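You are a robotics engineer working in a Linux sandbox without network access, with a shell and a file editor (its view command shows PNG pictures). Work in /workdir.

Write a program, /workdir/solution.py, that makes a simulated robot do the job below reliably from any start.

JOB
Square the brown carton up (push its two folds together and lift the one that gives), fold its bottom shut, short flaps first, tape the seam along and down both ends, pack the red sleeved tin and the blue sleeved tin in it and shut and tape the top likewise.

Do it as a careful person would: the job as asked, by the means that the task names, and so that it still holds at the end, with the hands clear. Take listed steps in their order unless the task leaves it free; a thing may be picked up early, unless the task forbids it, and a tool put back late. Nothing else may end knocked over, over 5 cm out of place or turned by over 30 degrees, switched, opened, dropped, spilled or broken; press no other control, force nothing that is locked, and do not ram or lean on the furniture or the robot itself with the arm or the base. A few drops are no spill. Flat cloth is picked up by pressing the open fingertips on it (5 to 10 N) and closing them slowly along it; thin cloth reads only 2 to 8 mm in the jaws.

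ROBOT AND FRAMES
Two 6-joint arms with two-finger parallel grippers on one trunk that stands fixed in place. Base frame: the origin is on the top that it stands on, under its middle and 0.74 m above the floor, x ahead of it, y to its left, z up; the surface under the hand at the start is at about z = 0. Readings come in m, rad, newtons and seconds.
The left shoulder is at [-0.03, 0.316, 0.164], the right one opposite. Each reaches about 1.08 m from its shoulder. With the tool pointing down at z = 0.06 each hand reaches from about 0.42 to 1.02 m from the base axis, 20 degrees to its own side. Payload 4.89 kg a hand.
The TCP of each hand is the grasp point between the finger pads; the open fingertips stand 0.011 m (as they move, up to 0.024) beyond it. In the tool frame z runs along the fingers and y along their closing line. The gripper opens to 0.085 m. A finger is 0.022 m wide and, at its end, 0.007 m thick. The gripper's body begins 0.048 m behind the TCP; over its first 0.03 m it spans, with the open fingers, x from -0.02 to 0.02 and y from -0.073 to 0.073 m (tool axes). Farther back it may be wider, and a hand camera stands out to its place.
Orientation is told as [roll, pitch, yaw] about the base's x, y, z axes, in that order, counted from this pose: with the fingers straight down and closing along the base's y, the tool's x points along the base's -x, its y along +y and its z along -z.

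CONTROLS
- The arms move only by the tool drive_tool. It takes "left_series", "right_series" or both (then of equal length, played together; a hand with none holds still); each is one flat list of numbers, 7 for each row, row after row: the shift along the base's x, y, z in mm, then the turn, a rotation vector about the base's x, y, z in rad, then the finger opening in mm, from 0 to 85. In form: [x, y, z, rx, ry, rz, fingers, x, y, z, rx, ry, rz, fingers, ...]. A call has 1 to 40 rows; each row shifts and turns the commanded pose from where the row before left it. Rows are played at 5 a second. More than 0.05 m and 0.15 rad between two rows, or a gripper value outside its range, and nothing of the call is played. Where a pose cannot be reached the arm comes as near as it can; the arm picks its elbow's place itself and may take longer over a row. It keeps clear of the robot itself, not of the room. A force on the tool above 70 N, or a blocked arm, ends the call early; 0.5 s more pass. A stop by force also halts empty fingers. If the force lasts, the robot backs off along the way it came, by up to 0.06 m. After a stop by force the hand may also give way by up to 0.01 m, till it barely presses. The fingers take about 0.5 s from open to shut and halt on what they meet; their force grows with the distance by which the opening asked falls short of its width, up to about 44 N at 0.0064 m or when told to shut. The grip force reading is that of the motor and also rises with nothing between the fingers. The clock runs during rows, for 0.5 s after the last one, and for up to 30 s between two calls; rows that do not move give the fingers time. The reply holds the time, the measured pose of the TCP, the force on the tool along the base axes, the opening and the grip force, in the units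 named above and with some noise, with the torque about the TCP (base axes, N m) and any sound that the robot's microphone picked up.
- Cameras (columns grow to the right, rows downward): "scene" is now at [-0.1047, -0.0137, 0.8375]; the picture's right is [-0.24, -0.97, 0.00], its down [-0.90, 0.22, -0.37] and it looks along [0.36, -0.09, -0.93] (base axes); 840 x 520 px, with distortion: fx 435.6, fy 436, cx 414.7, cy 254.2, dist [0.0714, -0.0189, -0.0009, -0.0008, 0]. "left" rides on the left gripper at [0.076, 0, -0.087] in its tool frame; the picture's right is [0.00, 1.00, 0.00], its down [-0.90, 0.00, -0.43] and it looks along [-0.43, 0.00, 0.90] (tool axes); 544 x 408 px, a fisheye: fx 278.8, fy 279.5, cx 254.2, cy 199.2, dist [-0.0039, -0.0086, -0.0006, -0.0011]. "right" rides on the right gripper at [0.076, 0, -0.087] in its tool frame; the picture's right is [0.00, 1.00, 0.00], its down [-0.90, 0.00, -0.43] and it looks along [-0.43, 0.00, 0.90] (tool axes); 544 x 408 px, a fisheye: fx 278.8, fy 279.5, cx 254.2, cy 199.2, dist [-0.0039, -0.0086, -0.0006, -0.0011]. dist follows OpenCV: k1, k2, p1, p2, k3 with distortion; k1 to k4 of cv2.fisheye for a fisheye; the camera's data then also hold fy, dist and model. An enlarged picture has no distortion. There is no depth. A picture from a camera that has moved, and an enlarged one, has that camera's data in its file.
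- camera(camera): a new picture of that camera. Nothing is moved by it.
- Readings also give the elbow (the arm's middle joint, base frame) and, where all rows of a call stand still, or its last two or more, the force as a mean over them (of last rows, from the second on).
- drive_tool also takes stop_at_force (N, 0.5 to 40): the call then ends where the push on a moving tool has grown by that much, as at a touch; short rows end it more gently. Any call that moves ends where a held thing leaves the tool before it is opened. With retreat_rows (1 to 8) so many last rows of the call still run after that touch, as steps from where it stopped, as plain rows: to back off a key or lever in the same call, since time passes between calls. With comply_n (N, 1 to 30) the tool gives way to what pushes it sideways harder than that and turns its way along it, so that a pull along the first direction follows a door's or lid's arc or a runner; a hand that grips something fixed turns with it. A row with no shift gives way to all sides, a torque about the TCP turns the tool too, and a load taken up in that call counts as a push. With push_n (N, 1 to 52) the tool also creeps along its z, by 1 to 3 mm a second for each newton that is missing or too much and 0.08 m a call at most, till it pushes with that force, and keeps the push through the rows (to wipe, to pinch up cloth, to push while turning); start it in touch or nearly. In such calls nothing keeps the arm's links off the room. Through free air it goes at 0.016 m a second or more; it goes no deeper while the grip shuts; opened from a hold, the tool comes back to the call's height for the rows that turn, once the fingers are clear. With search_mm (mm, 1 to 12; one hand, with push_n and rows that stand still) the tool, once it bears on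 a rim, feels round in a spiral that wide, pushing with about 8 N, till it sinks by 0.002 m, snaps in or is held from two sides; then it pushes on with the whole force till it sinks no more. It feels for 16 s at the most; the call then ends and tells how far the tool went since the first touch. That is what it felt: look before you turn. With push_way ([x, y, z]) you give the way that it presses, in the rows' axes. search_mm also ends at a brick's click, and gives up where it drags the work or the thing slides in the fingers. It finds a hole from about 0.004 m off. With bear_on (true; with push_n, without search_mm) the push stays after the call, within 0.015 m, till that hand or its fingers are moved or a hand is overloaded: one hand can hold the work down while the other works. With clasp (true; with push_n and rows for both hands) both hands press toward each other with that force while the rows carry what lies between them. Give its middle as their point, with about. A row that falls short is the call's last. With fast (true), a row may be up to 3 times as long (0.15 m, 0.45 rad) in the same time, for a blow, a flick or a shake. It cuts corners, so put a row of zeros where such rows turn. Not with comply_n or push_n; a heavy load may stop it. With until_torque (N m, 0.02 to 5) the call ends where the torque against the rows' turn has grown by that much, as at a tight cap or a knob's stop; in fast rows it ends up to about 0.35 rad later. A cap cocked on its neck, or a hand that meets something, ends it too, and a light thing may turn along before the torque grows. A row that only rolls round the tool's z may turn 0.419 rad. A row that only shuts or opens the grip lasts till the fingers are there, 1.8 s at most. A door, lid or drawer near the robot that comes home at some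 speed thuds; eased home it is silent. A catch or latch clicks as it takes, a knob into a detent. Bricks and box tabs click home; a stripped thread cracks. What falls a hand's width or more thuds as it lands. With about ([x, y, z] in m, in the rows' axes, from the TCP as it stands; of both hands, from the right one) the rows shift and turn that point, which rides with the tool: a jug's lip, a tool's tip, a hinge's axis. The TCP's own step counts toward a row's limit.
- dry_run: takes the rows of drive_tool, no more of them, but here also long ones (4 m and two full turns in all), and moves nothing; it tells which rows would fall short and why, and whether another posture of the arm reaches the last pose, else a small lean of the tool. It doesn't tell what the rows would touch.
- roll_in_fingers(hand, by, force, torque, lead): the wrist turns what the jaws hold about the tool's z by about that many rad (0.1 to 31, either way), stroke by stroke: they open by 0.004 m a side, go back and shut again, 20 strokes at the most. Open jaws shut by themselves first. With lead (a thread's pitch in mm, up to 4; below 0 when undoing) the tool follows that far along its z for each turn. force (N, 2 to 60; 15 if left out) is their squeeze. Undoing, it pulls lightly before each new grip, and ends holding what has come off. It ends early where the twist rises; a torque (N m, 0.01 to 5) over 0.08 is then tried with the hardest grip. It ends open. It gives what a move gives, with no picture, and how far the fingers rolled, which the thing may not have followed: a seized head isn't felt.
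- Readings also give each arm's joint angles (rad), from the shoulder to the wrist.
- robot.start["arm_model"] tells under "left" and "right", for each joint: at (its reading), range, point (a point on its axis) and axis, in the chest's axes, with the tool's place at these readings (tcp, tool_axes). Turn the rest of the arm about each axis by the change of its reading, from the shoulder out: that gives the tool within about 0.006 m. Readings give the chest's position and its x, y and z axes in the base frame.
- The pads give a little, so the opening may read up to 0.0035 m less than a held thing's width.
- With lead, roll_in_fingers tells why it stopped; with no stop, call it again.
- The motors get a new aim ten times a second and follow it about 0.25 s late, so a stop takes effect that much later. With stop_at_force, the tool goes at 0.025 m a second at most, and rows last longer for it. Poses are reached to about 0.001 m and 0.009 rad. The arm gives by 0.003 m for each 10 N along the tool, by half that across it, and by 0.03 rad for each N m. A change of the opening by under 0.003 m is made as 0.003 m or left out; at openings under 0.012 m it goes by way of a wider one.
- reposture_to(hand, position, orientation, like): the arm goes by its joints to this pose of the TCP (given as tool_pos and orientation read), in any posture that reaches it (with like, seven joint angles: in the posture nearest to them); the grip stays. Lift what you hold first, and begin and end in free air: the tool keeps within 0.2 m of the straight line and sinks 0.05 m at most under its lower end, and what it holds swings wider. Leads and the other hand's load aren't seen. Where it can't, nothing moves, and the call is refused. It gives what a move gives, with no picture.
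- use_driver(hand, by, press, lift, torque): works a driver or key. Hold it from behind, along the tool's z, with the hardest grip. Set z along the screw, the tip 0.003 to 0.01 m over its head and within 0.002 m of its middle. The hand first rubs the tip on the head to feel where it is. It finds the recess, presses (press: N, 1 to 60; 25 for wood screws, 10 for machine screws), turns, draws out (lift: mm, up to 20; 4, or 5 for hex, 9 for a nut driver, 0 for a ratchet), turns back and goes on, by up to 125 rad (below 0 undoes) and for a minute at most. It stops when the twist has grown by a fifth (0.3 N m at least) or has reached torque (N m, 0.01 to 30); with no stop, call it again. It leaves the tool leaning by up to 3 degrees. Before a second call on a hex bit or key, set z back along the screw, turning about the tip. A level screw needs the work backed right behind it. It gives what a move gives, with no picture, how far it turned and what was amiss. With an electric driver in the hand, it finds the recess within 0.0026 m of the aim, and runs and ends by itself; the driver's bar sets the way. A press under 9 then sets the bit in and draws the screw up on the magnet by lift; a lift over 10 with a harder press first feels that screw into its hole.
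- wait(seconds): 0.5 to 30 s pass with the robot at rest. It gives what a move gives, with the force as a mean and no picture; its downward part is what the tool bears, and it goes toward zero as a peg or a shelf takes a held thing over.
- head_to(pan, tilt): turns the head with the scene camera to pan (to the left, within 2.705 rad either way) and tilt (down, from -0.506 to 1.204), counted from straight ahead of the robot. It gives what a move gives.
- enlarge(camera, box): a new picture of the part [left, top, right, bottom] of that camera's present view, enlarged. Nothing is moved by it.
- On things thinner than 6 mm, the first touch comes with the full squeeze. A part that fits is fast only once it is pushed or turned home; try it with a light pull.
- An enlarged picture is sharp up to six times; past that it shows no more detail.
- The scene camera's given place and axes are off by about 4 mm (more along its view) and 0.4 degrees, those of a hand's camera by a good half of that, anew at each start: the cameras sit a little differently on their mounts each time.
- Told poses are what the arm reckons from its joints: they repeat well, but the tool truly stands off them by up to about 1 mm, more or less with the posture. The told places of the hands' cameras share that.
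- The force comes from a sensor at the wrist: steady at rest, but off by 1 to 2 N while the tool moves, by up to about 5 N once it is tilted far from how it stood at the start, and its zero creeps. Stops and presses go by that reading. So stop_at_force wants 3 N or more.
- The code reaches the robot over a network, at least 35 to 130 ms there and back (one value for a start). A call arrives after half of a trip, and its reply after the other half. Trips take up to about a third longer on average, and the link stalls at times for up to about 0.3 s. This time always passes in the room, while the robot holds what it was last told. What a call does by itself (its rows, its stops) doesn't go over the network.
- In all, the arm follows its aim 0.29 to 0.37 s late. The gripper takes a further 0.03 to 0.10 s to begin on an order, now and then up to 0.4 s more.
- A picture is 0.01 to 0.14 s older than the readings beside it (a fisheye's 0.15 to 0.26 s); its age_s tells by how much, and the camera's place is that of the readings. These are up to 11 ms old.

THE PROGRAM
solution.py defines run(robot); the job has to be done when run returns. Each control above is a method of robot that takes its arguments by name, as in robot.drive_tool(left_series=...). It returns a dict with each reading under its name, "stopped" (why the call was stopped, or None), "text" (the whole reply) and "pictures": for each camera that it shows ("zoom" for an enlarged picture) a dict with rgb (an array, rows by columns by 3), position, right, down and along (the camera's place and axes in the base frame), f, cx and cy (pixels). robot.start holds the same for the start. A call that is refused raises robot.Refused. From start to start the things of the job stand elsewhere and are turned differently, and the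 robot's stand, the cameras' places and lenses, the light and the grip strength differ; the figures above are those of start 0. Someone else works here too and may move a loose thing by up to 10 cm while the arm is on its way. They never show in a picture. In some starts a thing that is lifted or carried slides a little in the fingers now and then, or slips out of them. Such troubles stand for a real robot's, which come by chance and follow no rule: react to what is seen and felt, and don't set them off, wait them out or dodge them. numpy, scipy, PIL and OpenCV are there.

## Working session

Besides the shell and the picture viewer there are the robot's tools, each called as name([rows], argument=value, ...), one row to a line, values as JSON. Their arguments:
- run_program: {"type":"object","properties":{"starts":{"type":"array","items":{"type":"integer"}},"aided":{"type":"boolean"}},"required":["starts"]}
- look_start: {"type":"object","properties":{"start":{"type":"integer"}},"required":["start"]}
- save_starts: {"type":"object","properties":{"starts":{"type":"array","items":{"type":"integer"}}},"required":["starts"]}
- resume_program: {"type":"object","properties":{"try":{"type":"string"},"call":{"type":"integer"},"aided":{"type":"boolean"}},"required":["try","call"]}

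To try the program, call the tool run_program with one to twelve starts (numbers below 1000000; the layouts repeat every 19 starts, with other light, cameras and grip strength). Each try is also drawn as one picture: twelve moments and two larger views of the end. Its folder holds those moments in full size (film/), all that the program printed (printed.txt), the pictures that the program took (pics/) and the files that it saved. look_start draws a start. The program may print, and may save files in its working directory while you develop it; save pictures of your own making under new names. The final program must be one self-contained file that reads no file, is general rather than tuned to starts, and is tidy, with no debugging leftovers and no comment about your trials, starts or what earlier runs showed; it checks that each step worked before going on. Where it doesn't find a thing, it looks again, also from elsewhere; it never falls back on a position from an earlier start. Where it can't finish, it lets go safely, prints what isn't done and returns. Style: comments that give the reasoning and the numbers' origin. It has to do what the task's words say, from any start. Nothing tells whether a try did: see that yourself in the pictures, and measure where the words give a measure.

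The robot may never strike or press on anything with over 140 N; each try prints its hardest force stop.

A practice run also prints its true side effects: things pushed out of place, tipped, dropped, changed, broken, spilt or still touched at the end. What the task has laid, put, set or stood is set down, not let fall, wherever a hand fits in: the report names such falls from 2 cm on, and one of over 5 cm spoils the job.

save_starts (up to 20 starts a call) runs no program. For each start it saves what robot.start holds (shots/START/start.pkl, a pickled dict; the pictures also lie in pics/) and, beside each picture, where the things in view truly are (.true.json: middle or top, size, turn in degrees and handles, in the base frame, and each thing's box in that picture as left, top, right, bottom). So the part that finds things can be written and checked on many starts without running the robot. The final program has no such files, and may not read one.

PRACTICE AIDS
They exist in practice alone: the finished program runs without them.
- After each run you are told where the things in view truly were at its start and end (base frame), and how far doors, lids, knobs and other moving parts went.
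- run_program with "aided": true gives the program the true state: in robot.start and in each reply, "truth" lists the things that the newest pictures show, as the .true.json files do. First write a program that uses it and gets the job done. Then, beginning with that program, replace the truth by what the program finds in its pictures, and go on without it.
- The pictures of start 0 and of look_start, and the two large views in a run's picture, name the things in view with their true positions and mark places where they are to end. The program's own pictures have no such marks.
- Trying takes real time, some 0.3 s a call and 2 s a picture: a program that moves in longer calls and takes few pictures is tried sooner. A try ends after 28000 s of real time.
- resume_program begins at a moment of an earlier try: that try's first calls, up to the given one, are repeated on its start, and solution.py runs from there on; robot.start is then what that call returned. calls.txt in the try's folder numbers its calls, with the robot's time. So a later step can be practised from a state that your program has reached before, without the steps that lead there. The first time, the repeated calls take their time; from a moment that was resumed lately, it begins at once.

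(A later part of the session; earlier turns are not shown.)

```bash
cd /workdir; cat > dev/replay.py <<'EOF'
# survey of a final-build run, from its saved pictures
import sys; sys.path.insert(0,'/workdir/dev')
from see import *
def surveyed(run,upto=None):
    r='/workdir/runs/'+run; F=[f for f in sorted(glob.glob(r+'/pics/*_scene.png')) if '/000_' not in f]
    st=pickle.load(open('/workdir/shots/0/start.pkl','rb')); it=iter(F)
    class R:
        start=st; Refused=KeyError
        def camera(s,camera): f=next(it); return {'pictures':{camera:xlib.loadpic(f)}}
        def head_to(s,**k): pass
    j=S.Job(R()); c=j.cell; c.drive=lambda *a,**k: None; c.fold_back=lambda *a: None
    for a in c.arms: a.joints=S.FOLDED_BACK.copy(); a.tool=a.aim=a.shape(a.joints)[0]
    j.survey(); j.files=F
    return j
def show_map(j,path='/workdir/v/a.png',extra=()):
    im=np.dstack([np.where(j.cell.clutter>0,255,80).astype('u1')]*3); im=cv2.resize(im,None,fx=3,fy=3,interpolation=cv2.INTER_NEAREST)
    def px(p): return tuple((((np.array(p[:2])-S.MAP_LOW)/S.MAP_STEP+0.5)*3).astype(int)[::-1].tolist())
    for n,bl in j.cell.blocks.items():
        for f,h in bl:
            if max(h)<1: cv2.polylines(im,[np.array([px(S.apply(f,np.array(s)*h)) for s in((1,1,-1),(1,-1,-1),(-1,-1,-1),(-1,1,-1))])],True,(0,0,255))
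    for f in extra: cv2.polylines(im,[np.array([px(S.apply(f,np.array(s)*S.OUTER)) for s in((1,1,-1),(1,-1,-1),(-1,-1,-1),(-1,1,-1))])],True,(0,160,0))
    return im[::-1,::-1]
EOF
cat > /tmp/q13.py <<'EOF'
import sys; sys.path.insert(0,'/workdir/dev')
from replay import *
j=surveyed('090_start306'); print({k:mm(v) for k,v in j.places.items()}); print([(f[:3,3],h) for f,h in j.cell.blocks['bench']])
k=job_at('089_start287',2)
cv2.imwrite('/workdir/v/a.png',np.vstack([show_map(j,extra=[k.folding_site]),show_map(k,extra=[k.folding_site])]))
for H in (0.075,0.035):
    S.JIG_HEIGHT=H
    try: t=time.time(); j.choose_sites(); print(H,mm(j.folding_site),mm(j.turning_site),j.sense,mm(j.squaring_site),time.time()-t)
    except S.Trouble as e: print(H,e)
    j.plan.give_work_to(j.left); j.right.folded_back=S.FOLDED_BACK; j.right.lowest_joints=S.JOINT_LOW.copy()
EOF
cat > /tmp/q14.py <<'EOF'
import sys; sys.path.insert(0,'/workdir/dev')
from replay import *
j=surveyed('090_start311'); j.choose_sites(); print({k:mm(v) for k,v in j.places.items()},mm(j.folding_site))
pic=j.eyes.scene_picture(xlib.loadpic(j.files[-2])); j.forget('carton')
for n in ('gun','red tin','blue tin'):
    p,s=S.find(S.without_gun(pic,n,j.places),n); j.set_place(n,p); print(n,mm(p),s)
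b,s=S.find_box(pic,[S.Box(j.folding_site,(-1,))],j.cell.clutter); j.set_box(b); print(mm(b.frame),s)
for g in S.PACKING_GRIPS:
    ps=S.reaching(j.places['red tin'],g); print(j.cell.rate(j.left,[S.Move(ps)],S.OPEN,work='red tin'))
    for p in ps: print('  ',j.left.solve(p),why(j.cell,j.left,p))
pickle.dump((j.places,b.frame),open('/tmp/p311.pkl','wb'))
EOF
(OMP_NUM_THREADS=1 python /tmp/q13.py > /tmp/o1.txt 2>&1 &  OMP_NUM_THREADS=1 python /tmp/q14.py > /tmp/o2.txt 2>&1; wait); cat /tmp/o1.txt /tmp/o2.txt | sed 's/np.float64//g'
```

```text
{'gun': '(270 -958 17.5)', 'red tin': '(212 -409 74.6)', 'blue tin': '(481 -457 5.7)', 'carton': '(164 -639 -44.3)'}
[(array([0.772, 0.   , 0.   ]), array([0.1, 2. , 2. ])), (array([0.578, 0.049, 0.128]), array([0.01 , 0.21 , 0.148])), (array([ 0.567, -0.727,  0.128]), array([0.01 , 0.21 , 0.148])), (array([0.578, 0.052, 0.128]), array([0.01 , 0.21 , 0.148])), (array([ 0.566, -0.725,  0.128]), array([0.01 , 0.21 , 0.148])), (array([0.578, 0.052, 0.128]), array([0.01 , 0.21 , 0.148])), (array([ 0.566, -0.725,  0.128]), array([0.01 , 0.21 , 0.148]))]
0.075 no room to tape the box
0.035 no room to tape the box
{'gun': '(236 -636 25.6)', 'red tin': '(107 -91 11.0)', 'blue tin': '(417 -23 104.1)', 'carton': '(337 -222 -127.9)'} (335 -74 45.0)
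gun (248 -279 158.3) 0.672614072274261
red tin (101 -118 44.6) 0.5631882726583989
blue tin (102 111 89.8) 0.5555229923398148
(337 -75 44.5) 0.6890024183512695
[0.]
   (array([ 1.17 ,  0.2  ,  2.023,  2.288,  1.409, -1.187]), np.True_) {'own': 48, 'arms': ('block', 'shoulder', 60, 40)}
   (array([ 1.196,  0.361,  2.073,  2.504,  1.41 , -1.162]), np.True_) {'own': 31, 'gun': ('fingers', -6), 'red tin': ('fingers', -24), 'arms': ('block', 'shoulder', 40, 19)}
   (array([ 1.196,  0.267,  2.031,  2.367,  1.41 , -1.162]), np.True_) {'own': 42, 'gun': ('fingers', 11), 'red tin': ('fingers', 26), 'arms': ('block', 'shoulder', 40, 20)}
[-0.017]
   (array([1.312, 0.291, 1.855, 2.059, 1.722, 2.097]), np.True_) {'own': 26, 'arms': ('camera', 'shoulder', 3, -17)}
   (array([1.289, 0.396, 1.961, 2.273, 1.724, 2.074]), np.True_) {'own': 16, 'mounts': ('fingers', 28), 'gun': ('links', 6), 'red tin': ('fingers', -24), 'arms': ('camera', 'shoulder', 19, -2)}
   (array([1.289, 0.313, 1.916, 2.145, 1.724, 2.074]), np.True_) {'own': 24, 'gun': ('fingers', 24), 'red tin': ('fingers', 26), 'arms': ('camera', 'shoulder', 6, -14)}
```

View /workdir/v/a.png

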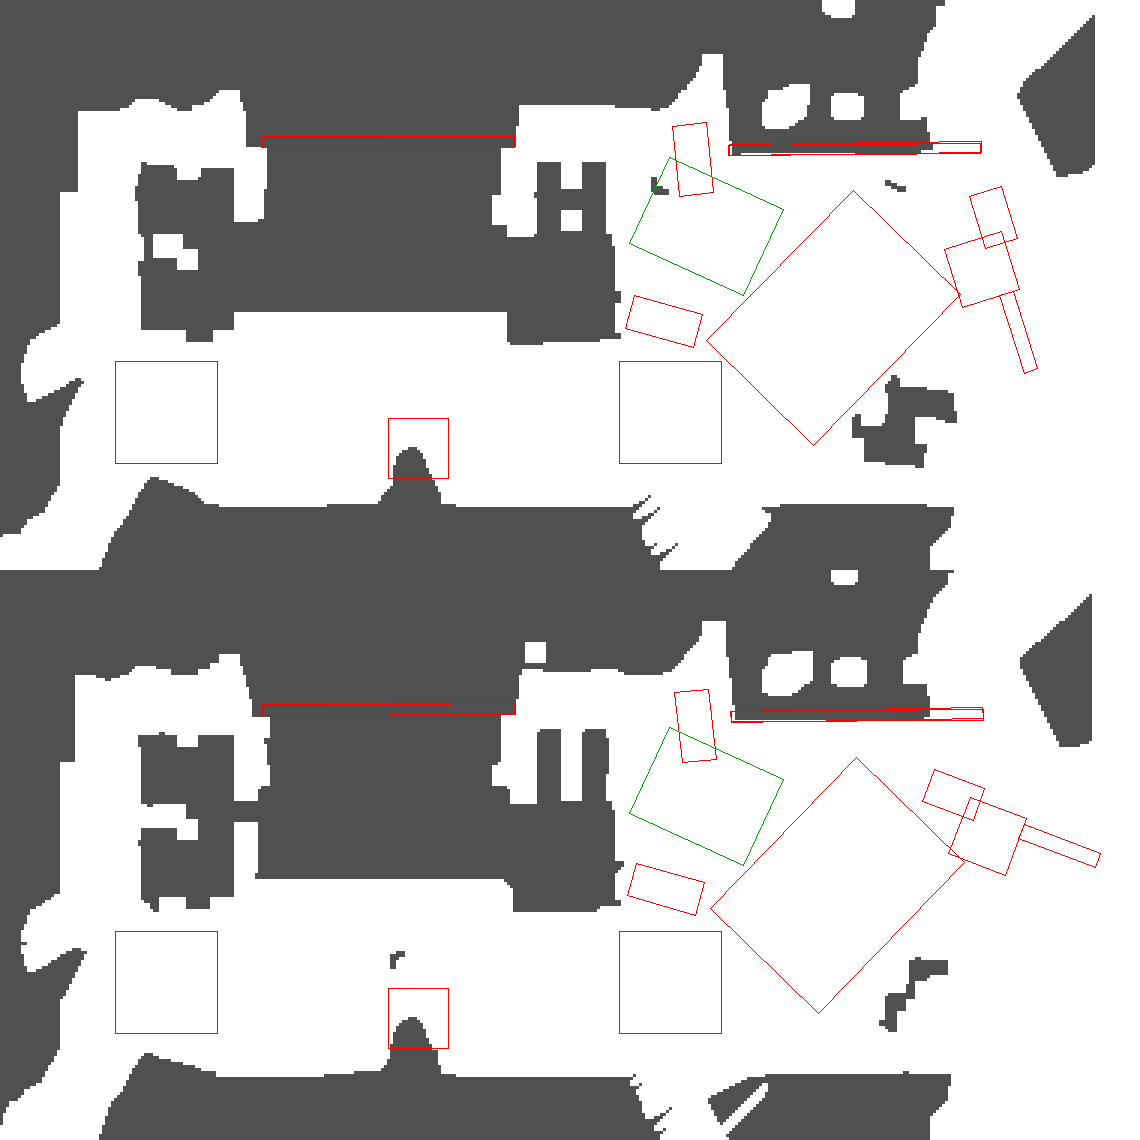

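```bash
cd /workdir; cat > /tmp/q15.py <<'EOF'
import sys; sys.path.insert(0,'/workdir/dev')
from replay import *
for r in sys.argv[1:]:
    try: j=surveyed(r)
    except Exception as e: print(r,repr(e)); continue
    m=(j.cell.clutter==0).astype('u1'); n,lab,st,cen=cv2.connectedComponentsWithStats(m); out=[]
    for k in range(1,n):
        if st[k,4]<400:
            P=S.MAP_POINTS[lab==k]; c=P.mean(0)
            if -0.1<c[0]<0.62 and -1.0<c[1]<0.6:
                d={nm:min(S.block_distance(P,*b).min() for b in S.blocks_of(nm,p)) for nm,p in j.places.items()}; nm=min(d,key=d.get)
                out.append('(%d,%d) a%d %s%d'%(c[0]*1000,c[1]*1000,st[k,4],nm[:3],d[nm]*1000))
    print(r,int(r.split('start')[1])%19,out,flush=True)
EOF
R=$(ls runs | grep -E '^(088|089|090)_'); echo $R | tr ' ' '\n' | OMP_NUM_THREADS=1 xargs -P2 -n6 python /tmp/q15.py 2>&1 | cut -c1-260; python - <<'EOF'
import cv2
a=cv2.imread('/workdir/runs/090_start306/pics/010_scene.png')
cv2.imwrite('/workdir/v/a.png',cv2.resize(a[80:330,260:700],None,fx=2.6,fy=2.6,interpolation=cv2.INTER_CUBIC))
EOF
```

```text
088_start260 13 []
088_start261 14 []
088_start265 18 []
088_start247 AttributeError("'R' object has no attribute 'wait'")
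088_start249 2 []
088_start251 4 []
088_start252 5 []
088_start268 2 ['(25,-794) a19 car67', '(71,-835) a14 car71']
088_start253 6 []
089_start285 0 []
088_start254 7 []
089_start286 1 []
089_start297 12 []
089_start287 2 ['(49,-820) a169 car50', '(99,37) a17 red385']
089_start300 15 []
089_start288 3 []
089_start301 16 []
089_start293 8 []
089_start302 17 []
090_start304 0 []
089_start294 9 ['(104,106) a13 red8']
090_start305 1 []
089_start295 10 ['(-65,440) a1 red257']
089_start296 11 []
090_start312 8 []
090_start306 2 ['(434,-399) a21 blu18', '(436,-794) a14 car45']
090_start313 9 []
090_start307 3 []
090_start314 10 ['(104,204) a14 red22']
090_start308 4 []
090_start315 11 []
090_start309 5 []
090_start310 6 []
090_start311 7 []
```

View /workdir/v/a.png

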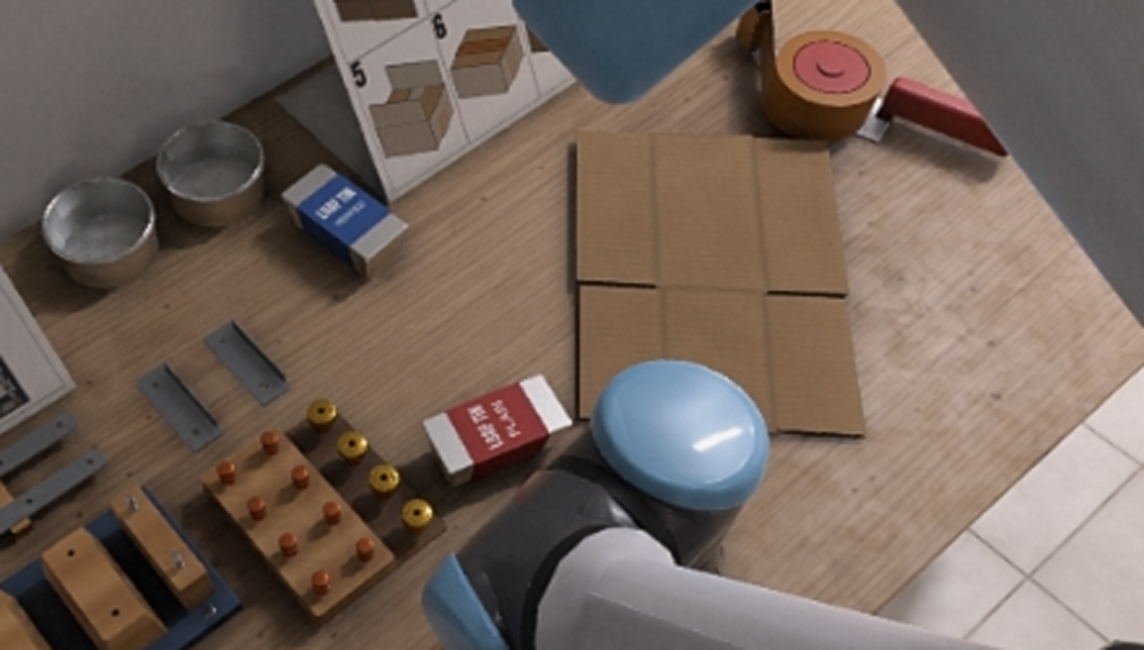

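```bash
cd /workdir; cat > /tmp/e1.py <<'EOF'
exec(open('/tmp/ed1.py').read())
cut('d_see.py','def clutter_map(','    nearest = distance_transform_edt(~seen','''def patches(mask, least):
    """Those connected parts of a mask that have more than so many cells."""
    _, labels, stats, _ = cv2.connectedComponentsWithStats(mask)
    return (stats[:, cv2.CC_STAT_AREA] > least)[labels] & (labels > 0)


def clutter_map(pictures, places, leaflets):
    """Each map cell's distance from anything but bare table and the loose things."""
    strange, seen = np.any([strange_cells(picture, places, leaflets) for picture in pictures], 0)
    strange = patches(cv2.morphologyEx(strange.astype(np.uint8), cv2.MORPH_OPEN, np.ones((2, 2))), 12)   # smaller specks are knots in the wood
    # Wooden parts look like table, so gaps are closed. What then stands alone and is under 10 square cm is a shadow's corner.
    strange = patches(cv2.morphologyEx(strange.astype(np.uint8), cv2.MORPH_CLOSE, np.ones((7, 7))), 40)
''')
sub('e_job.py','''    def move_tin(self, name, spots):''','''    def tin_is_at_hand(self, name):
        return any(self.plan.handling(self.plan.worker, name, [self.places[name]], grip)[0] > 0.002 for grip in PACKING_GRIPS)

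    def make_way_to(self, name):
        """Let the worker get at a tin: the gun may have been laid beside it, or else it needs another spot."""
        if not self.gun_is_home():
            return self.return_gun()
        self.parked.pop(name, None)
        self.park_tins()

    def move_tin(self, name, spots):''')
sub('e_job.py','''placed_for(lambda box: [self.plan.packing(box, corner)]), *stages,
                    (lambda''','''placed_for(lambda box: [self.plan.packing(box, corner)]), *stages,
                    (partial(self.tin_is_at_hand, name), partial(self.make_way_to, name)), (lambda''')
EOF
python /tmp/e1.py; grep -n "def packing(name" -A4 src/e_job.py; cat >> /tmp/q14.py <<'EOF'
j.homes['gun']=S.on_table(0.236,-0.636,25.6); j.parked={n:j.places[n] for n in S.TINS}
print([j.tin_is_at_hand(n) for n in S.TINS], j.gun_is_aside()); j.set_place('gun',j.homes['gun']); print([j.tin_is_at_hand(n) for n in S.TINS],[[j.plan.handling(j.left,n,[j.places[n]],g) for g in S.PACKING_GRIPS] for n in S.TINS])
EOF
(OMP_NUM_THREADS=1 python /tmp/q13.py > /tmp/o1.txt 2>&1 &  OMP_NUM_THREADS=1 python /tmp/q14.py > /tmp/o2.txt 2>&1; wait); tail -n2 /tmp/o1.txt /tmp/o2.txt | sed 's/np.float64//g'
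```

```text
1164:        def packing(name, corner, *stages):
1165-            return (f"pack the {name}", tins, gun_aside, placed_for(lambda box: [self.plan.packing(box, corner)]), *stages,
1166-                    (partial(self.tin_is_at_hand, name), partial(self.make_way_to, name)), (lambda: name in self.packed, partial(self.pack, name, corner)))
1167-
1168-        return [("square the carton", tins, (self.carton_is_placed, self.drag_carton), (lambda: self.box and self.box.angle > 80, self.square)),
==> /tmp/o1.txt <==
0.075 (370 -480 65.0) (386 -420 5.0) 1 (361 -514 -98.0) 34.93278193473816
0.035 (370 -480 65.0) (386 -420 5.0) 1 (361 -514 -98.0) 35.15420198440552

==> /tmp/o2.txt <==
[False, True] True
[True, True] [[array([0.019]), array([-0.014])], [array([0.031]), array([0.014])]]
```

View /workdir/runs/090_start308/film.png

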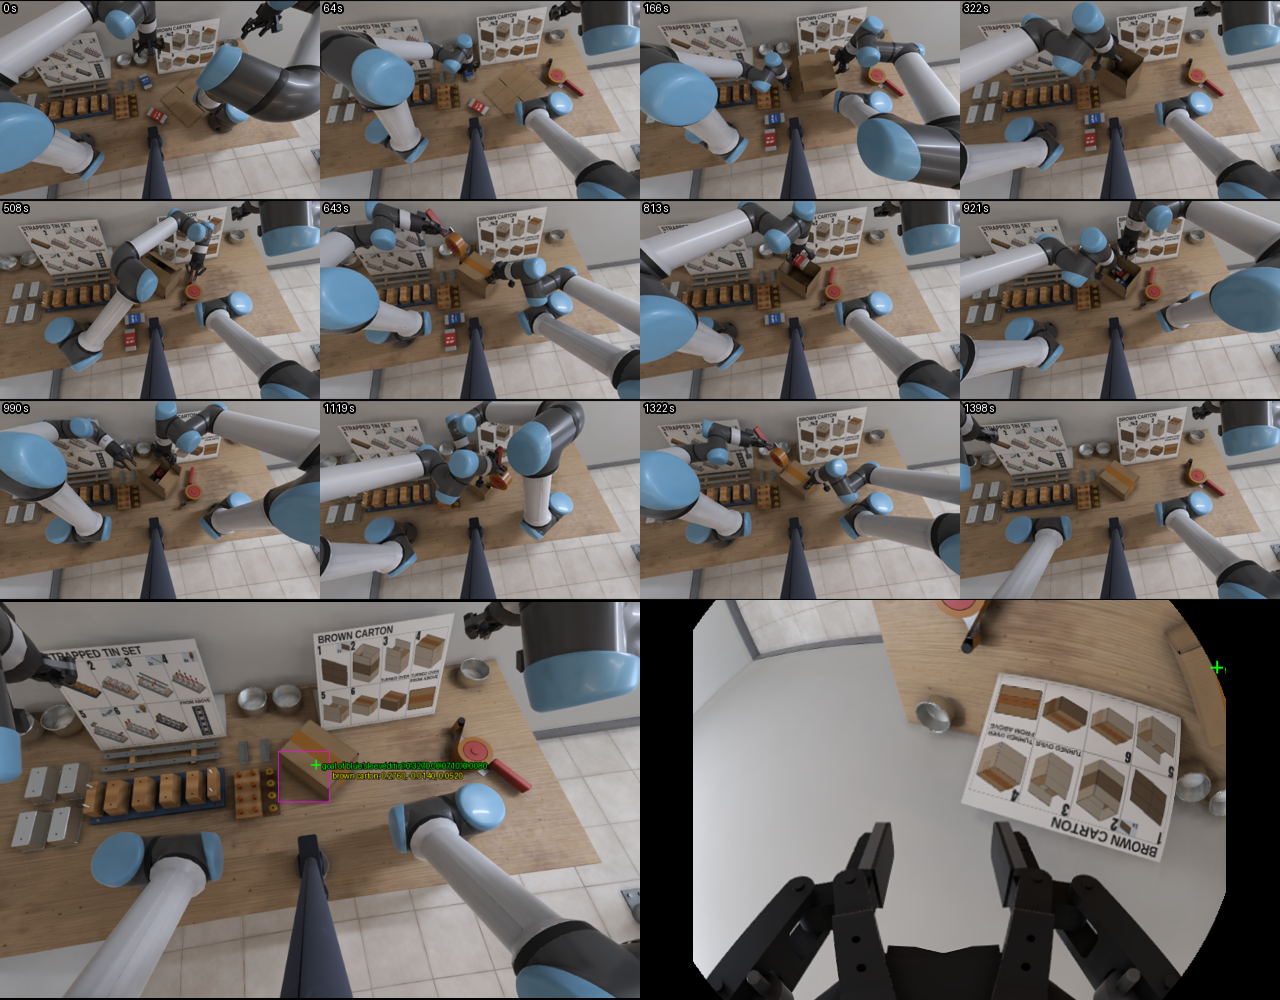

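```bash
cd /workdir; cat > dev/ends.py <<'EOF'
# for each run of a batch: close-up and end-wall peek after each taping (the zoom before a hand picture that follows no pick)
import sys,glob,cv2,numpy as np
ims=[]
for r in sys.argv[1:]:
    r=glob.glob('/workdir/runs/%s'%r)[0]; F=sorted(glob.glob(r+'/pics/*.png'))
    Z=[f for f in F if 'zoom' in f]
    # the last zoom, and the last hand picture that directly follows a zoom
    P=[b for a,b,c in zip(F,F[1:],F[2:]+['']) if 'zoom' in a and ('left' in b or 'right' in b) and int(b.split('/')[-1][:3])-int(a.split('/')[-1][:3])<8]
    row=[]
    for f in [Z[-1]]+P:
        im=cv2.imread(f); h=230; im=cv2.resize(im,(int(im.shape[1]*h/im.shape[0]),h),interpolation=cv2.INTER_AREA)
        cv2.putText(im,r[-3:]+' '+f.split('/')[-1][:3],(3,14),0,0.5,(0,255,255),1); row.append(im)
    print(r,[f.split('/')[-1] for f in P])
    ims.append(np.hstack(row))
W=max(i.shape[1] for i in ims)
cv2.imwrite('/workdir/v/a.png',np.vstack([cv2.copyMakeBorder(i,0,0,0,W-i.shape[1],0) for i in ims]))
EOF
python dev/ends.py 090_start308 090_start304
```

```text
/workdir/runs/090_start308 ['184_right.png', '198_left.png', '280_left.png', '318_left.png', '344_left.png', '417_left.png', '477_left.png', '544_left.png']
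/workdir/runs/090_start304 ['179_right.png', '193_left.png', '258_left.png', '297_left.png', '323_left.png', '409_left.png', '473_left.png']
```

```bash
cd /workdir; cat > dev/ends.py <<'EOF'
# for each run: close-up and far end wall after each taping
import sys,glob,cv2,json,numpy as np
ims=[]
for r in sys.argv[1:]:
    r=glob.glob('/workdir/runs/%s'%r)[0]; F=sorted(glob.glob(r+'/pics/*.png')); row=[]
    for a,b in zip(F,F[1:]):
        if 'zoom' in a and 'left' in b:
            d=json.load(open(b[:-3]+'json'))
            if d['along'][0]<-0.1 and d['along'][1]<-0.15 and d['position'][0]>0.4 and d['position'][2]<0.32:
                for f in (a,b):
                    im=cv2.imread(f); H,W=im.shape[:2]
                    im=im[H//5:-H//5,W//5:-W//5] if f==a else im[20:300,110:400]
                    im=cv2.resize(im,(190,190),interpolation=cv2.INTER_AREA); im=cv2.convertScaleAbs(im,alpha=150/np.percentile(im,85))
                    cv2.putText(im,r[-3:]+' '+f.split('/')[-1][:3],(3,14),0,0.5,(0,255,255),1); row.append(im)
    row=(row[:2]+row[-2:]+[np.zeros((190,190,3),'u1')]*4)[:4]; ims.append(np.hstack(row))
ims+=[ims[0]*0]*(len(ims)%2)
cv2.imwrite('/workdir/v/a.png',np.vstack([np.hstack(ims[i:i+2]) for i in range(0,len(ims),2)]))
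EOF
python dev/ends.py 090_start30{4,5,7,8,9} 090_start31{0,2,3,4,5}
```

```text
(no output)
```

View /workdir/v/a.png

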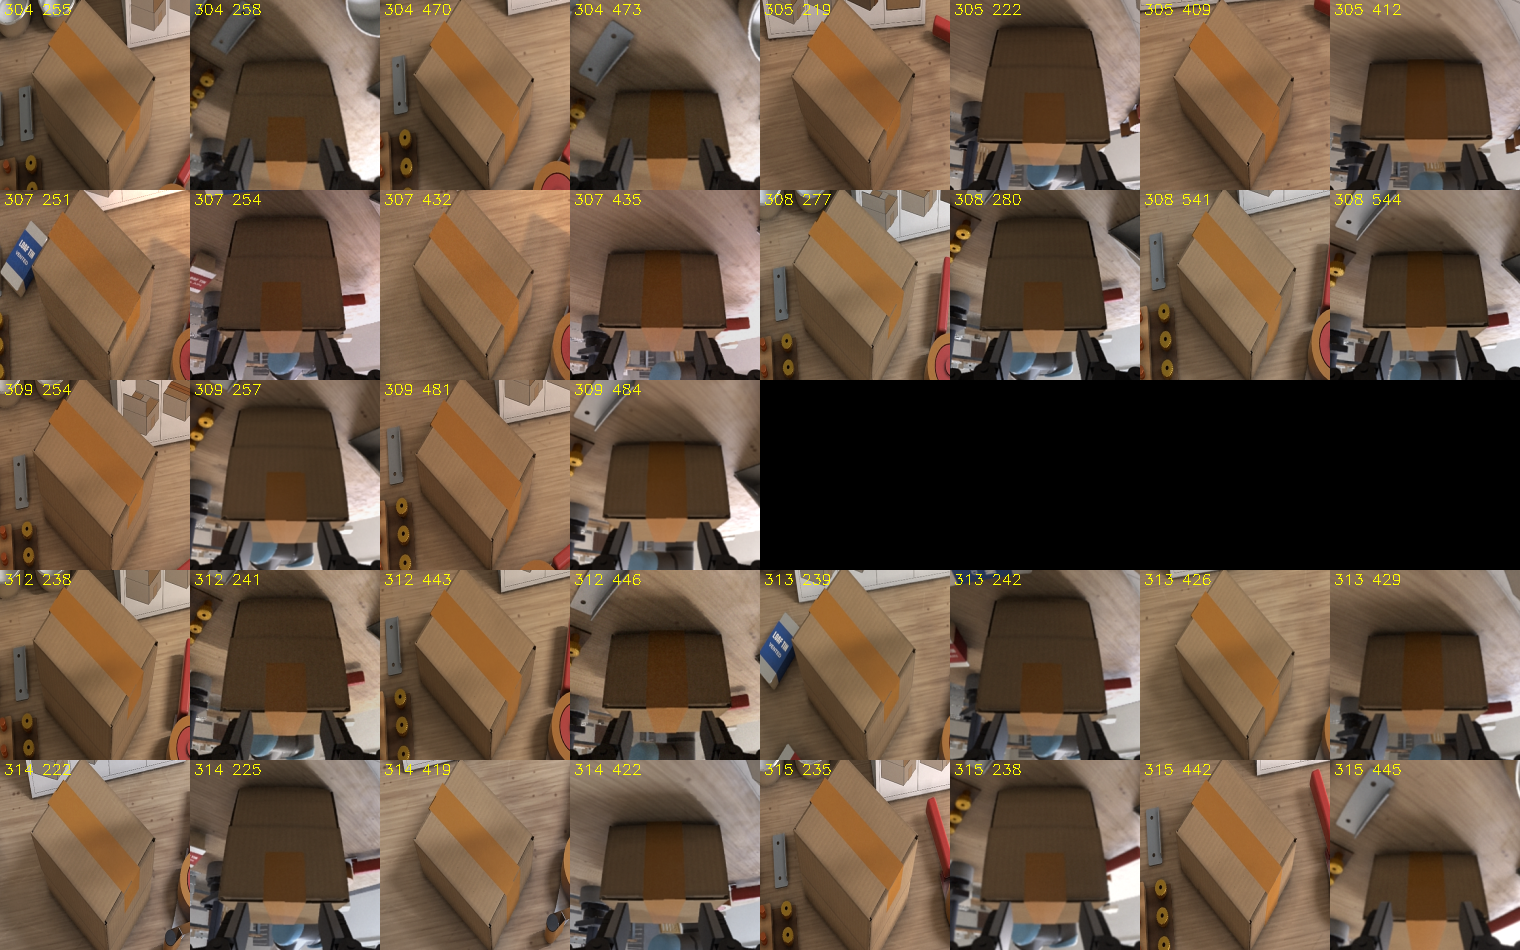

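```bash
cd /workdir; W=300 sh dev/kall.sh 7 2 4 6; cp -r src /tmp/src_101; python dev/build.py final
```

```text
2  OK sim 1102 cpu 71 n25 {'steer': 4}  W[0.37,-0.48,65.0] S[0.36,-0.51,-96.0,-0.61] T[0.39,-0.42,5.0]+1 34s ['gunway20', 'peek-1r'] {'it bottom up': 4, 'the box over': 6, 's long flaps': 6} [('tape the top', ['tape', 'fold_back'], (-0.018, 'links-Ofingers', 'left'))]
4  OK sim 878 cpu 29 n21   W[0.34,-0.07,45.0] S[0.33,-0.1,-90.0,-0.1] T[0.31,-0.08,5.0]+1 11s ['gunway51']  
6  OK sim 915 cpu 44 n21   W[0.32,-0.12,55.0] S[0.3,-0.11,-86.0,-0.11] T[0.33,-0.12,25.0]+1 21s ['gunway40', 'peek-1l'] {'e the carton': 5} 
7  OK sim 869 cpu 29 n21   W[0.34,-0.07,45.0] S[0.33,-0.1,-90.0,-0.1] T[0.33,-0.08,25.0]+1 12s ['gunway30']  
```

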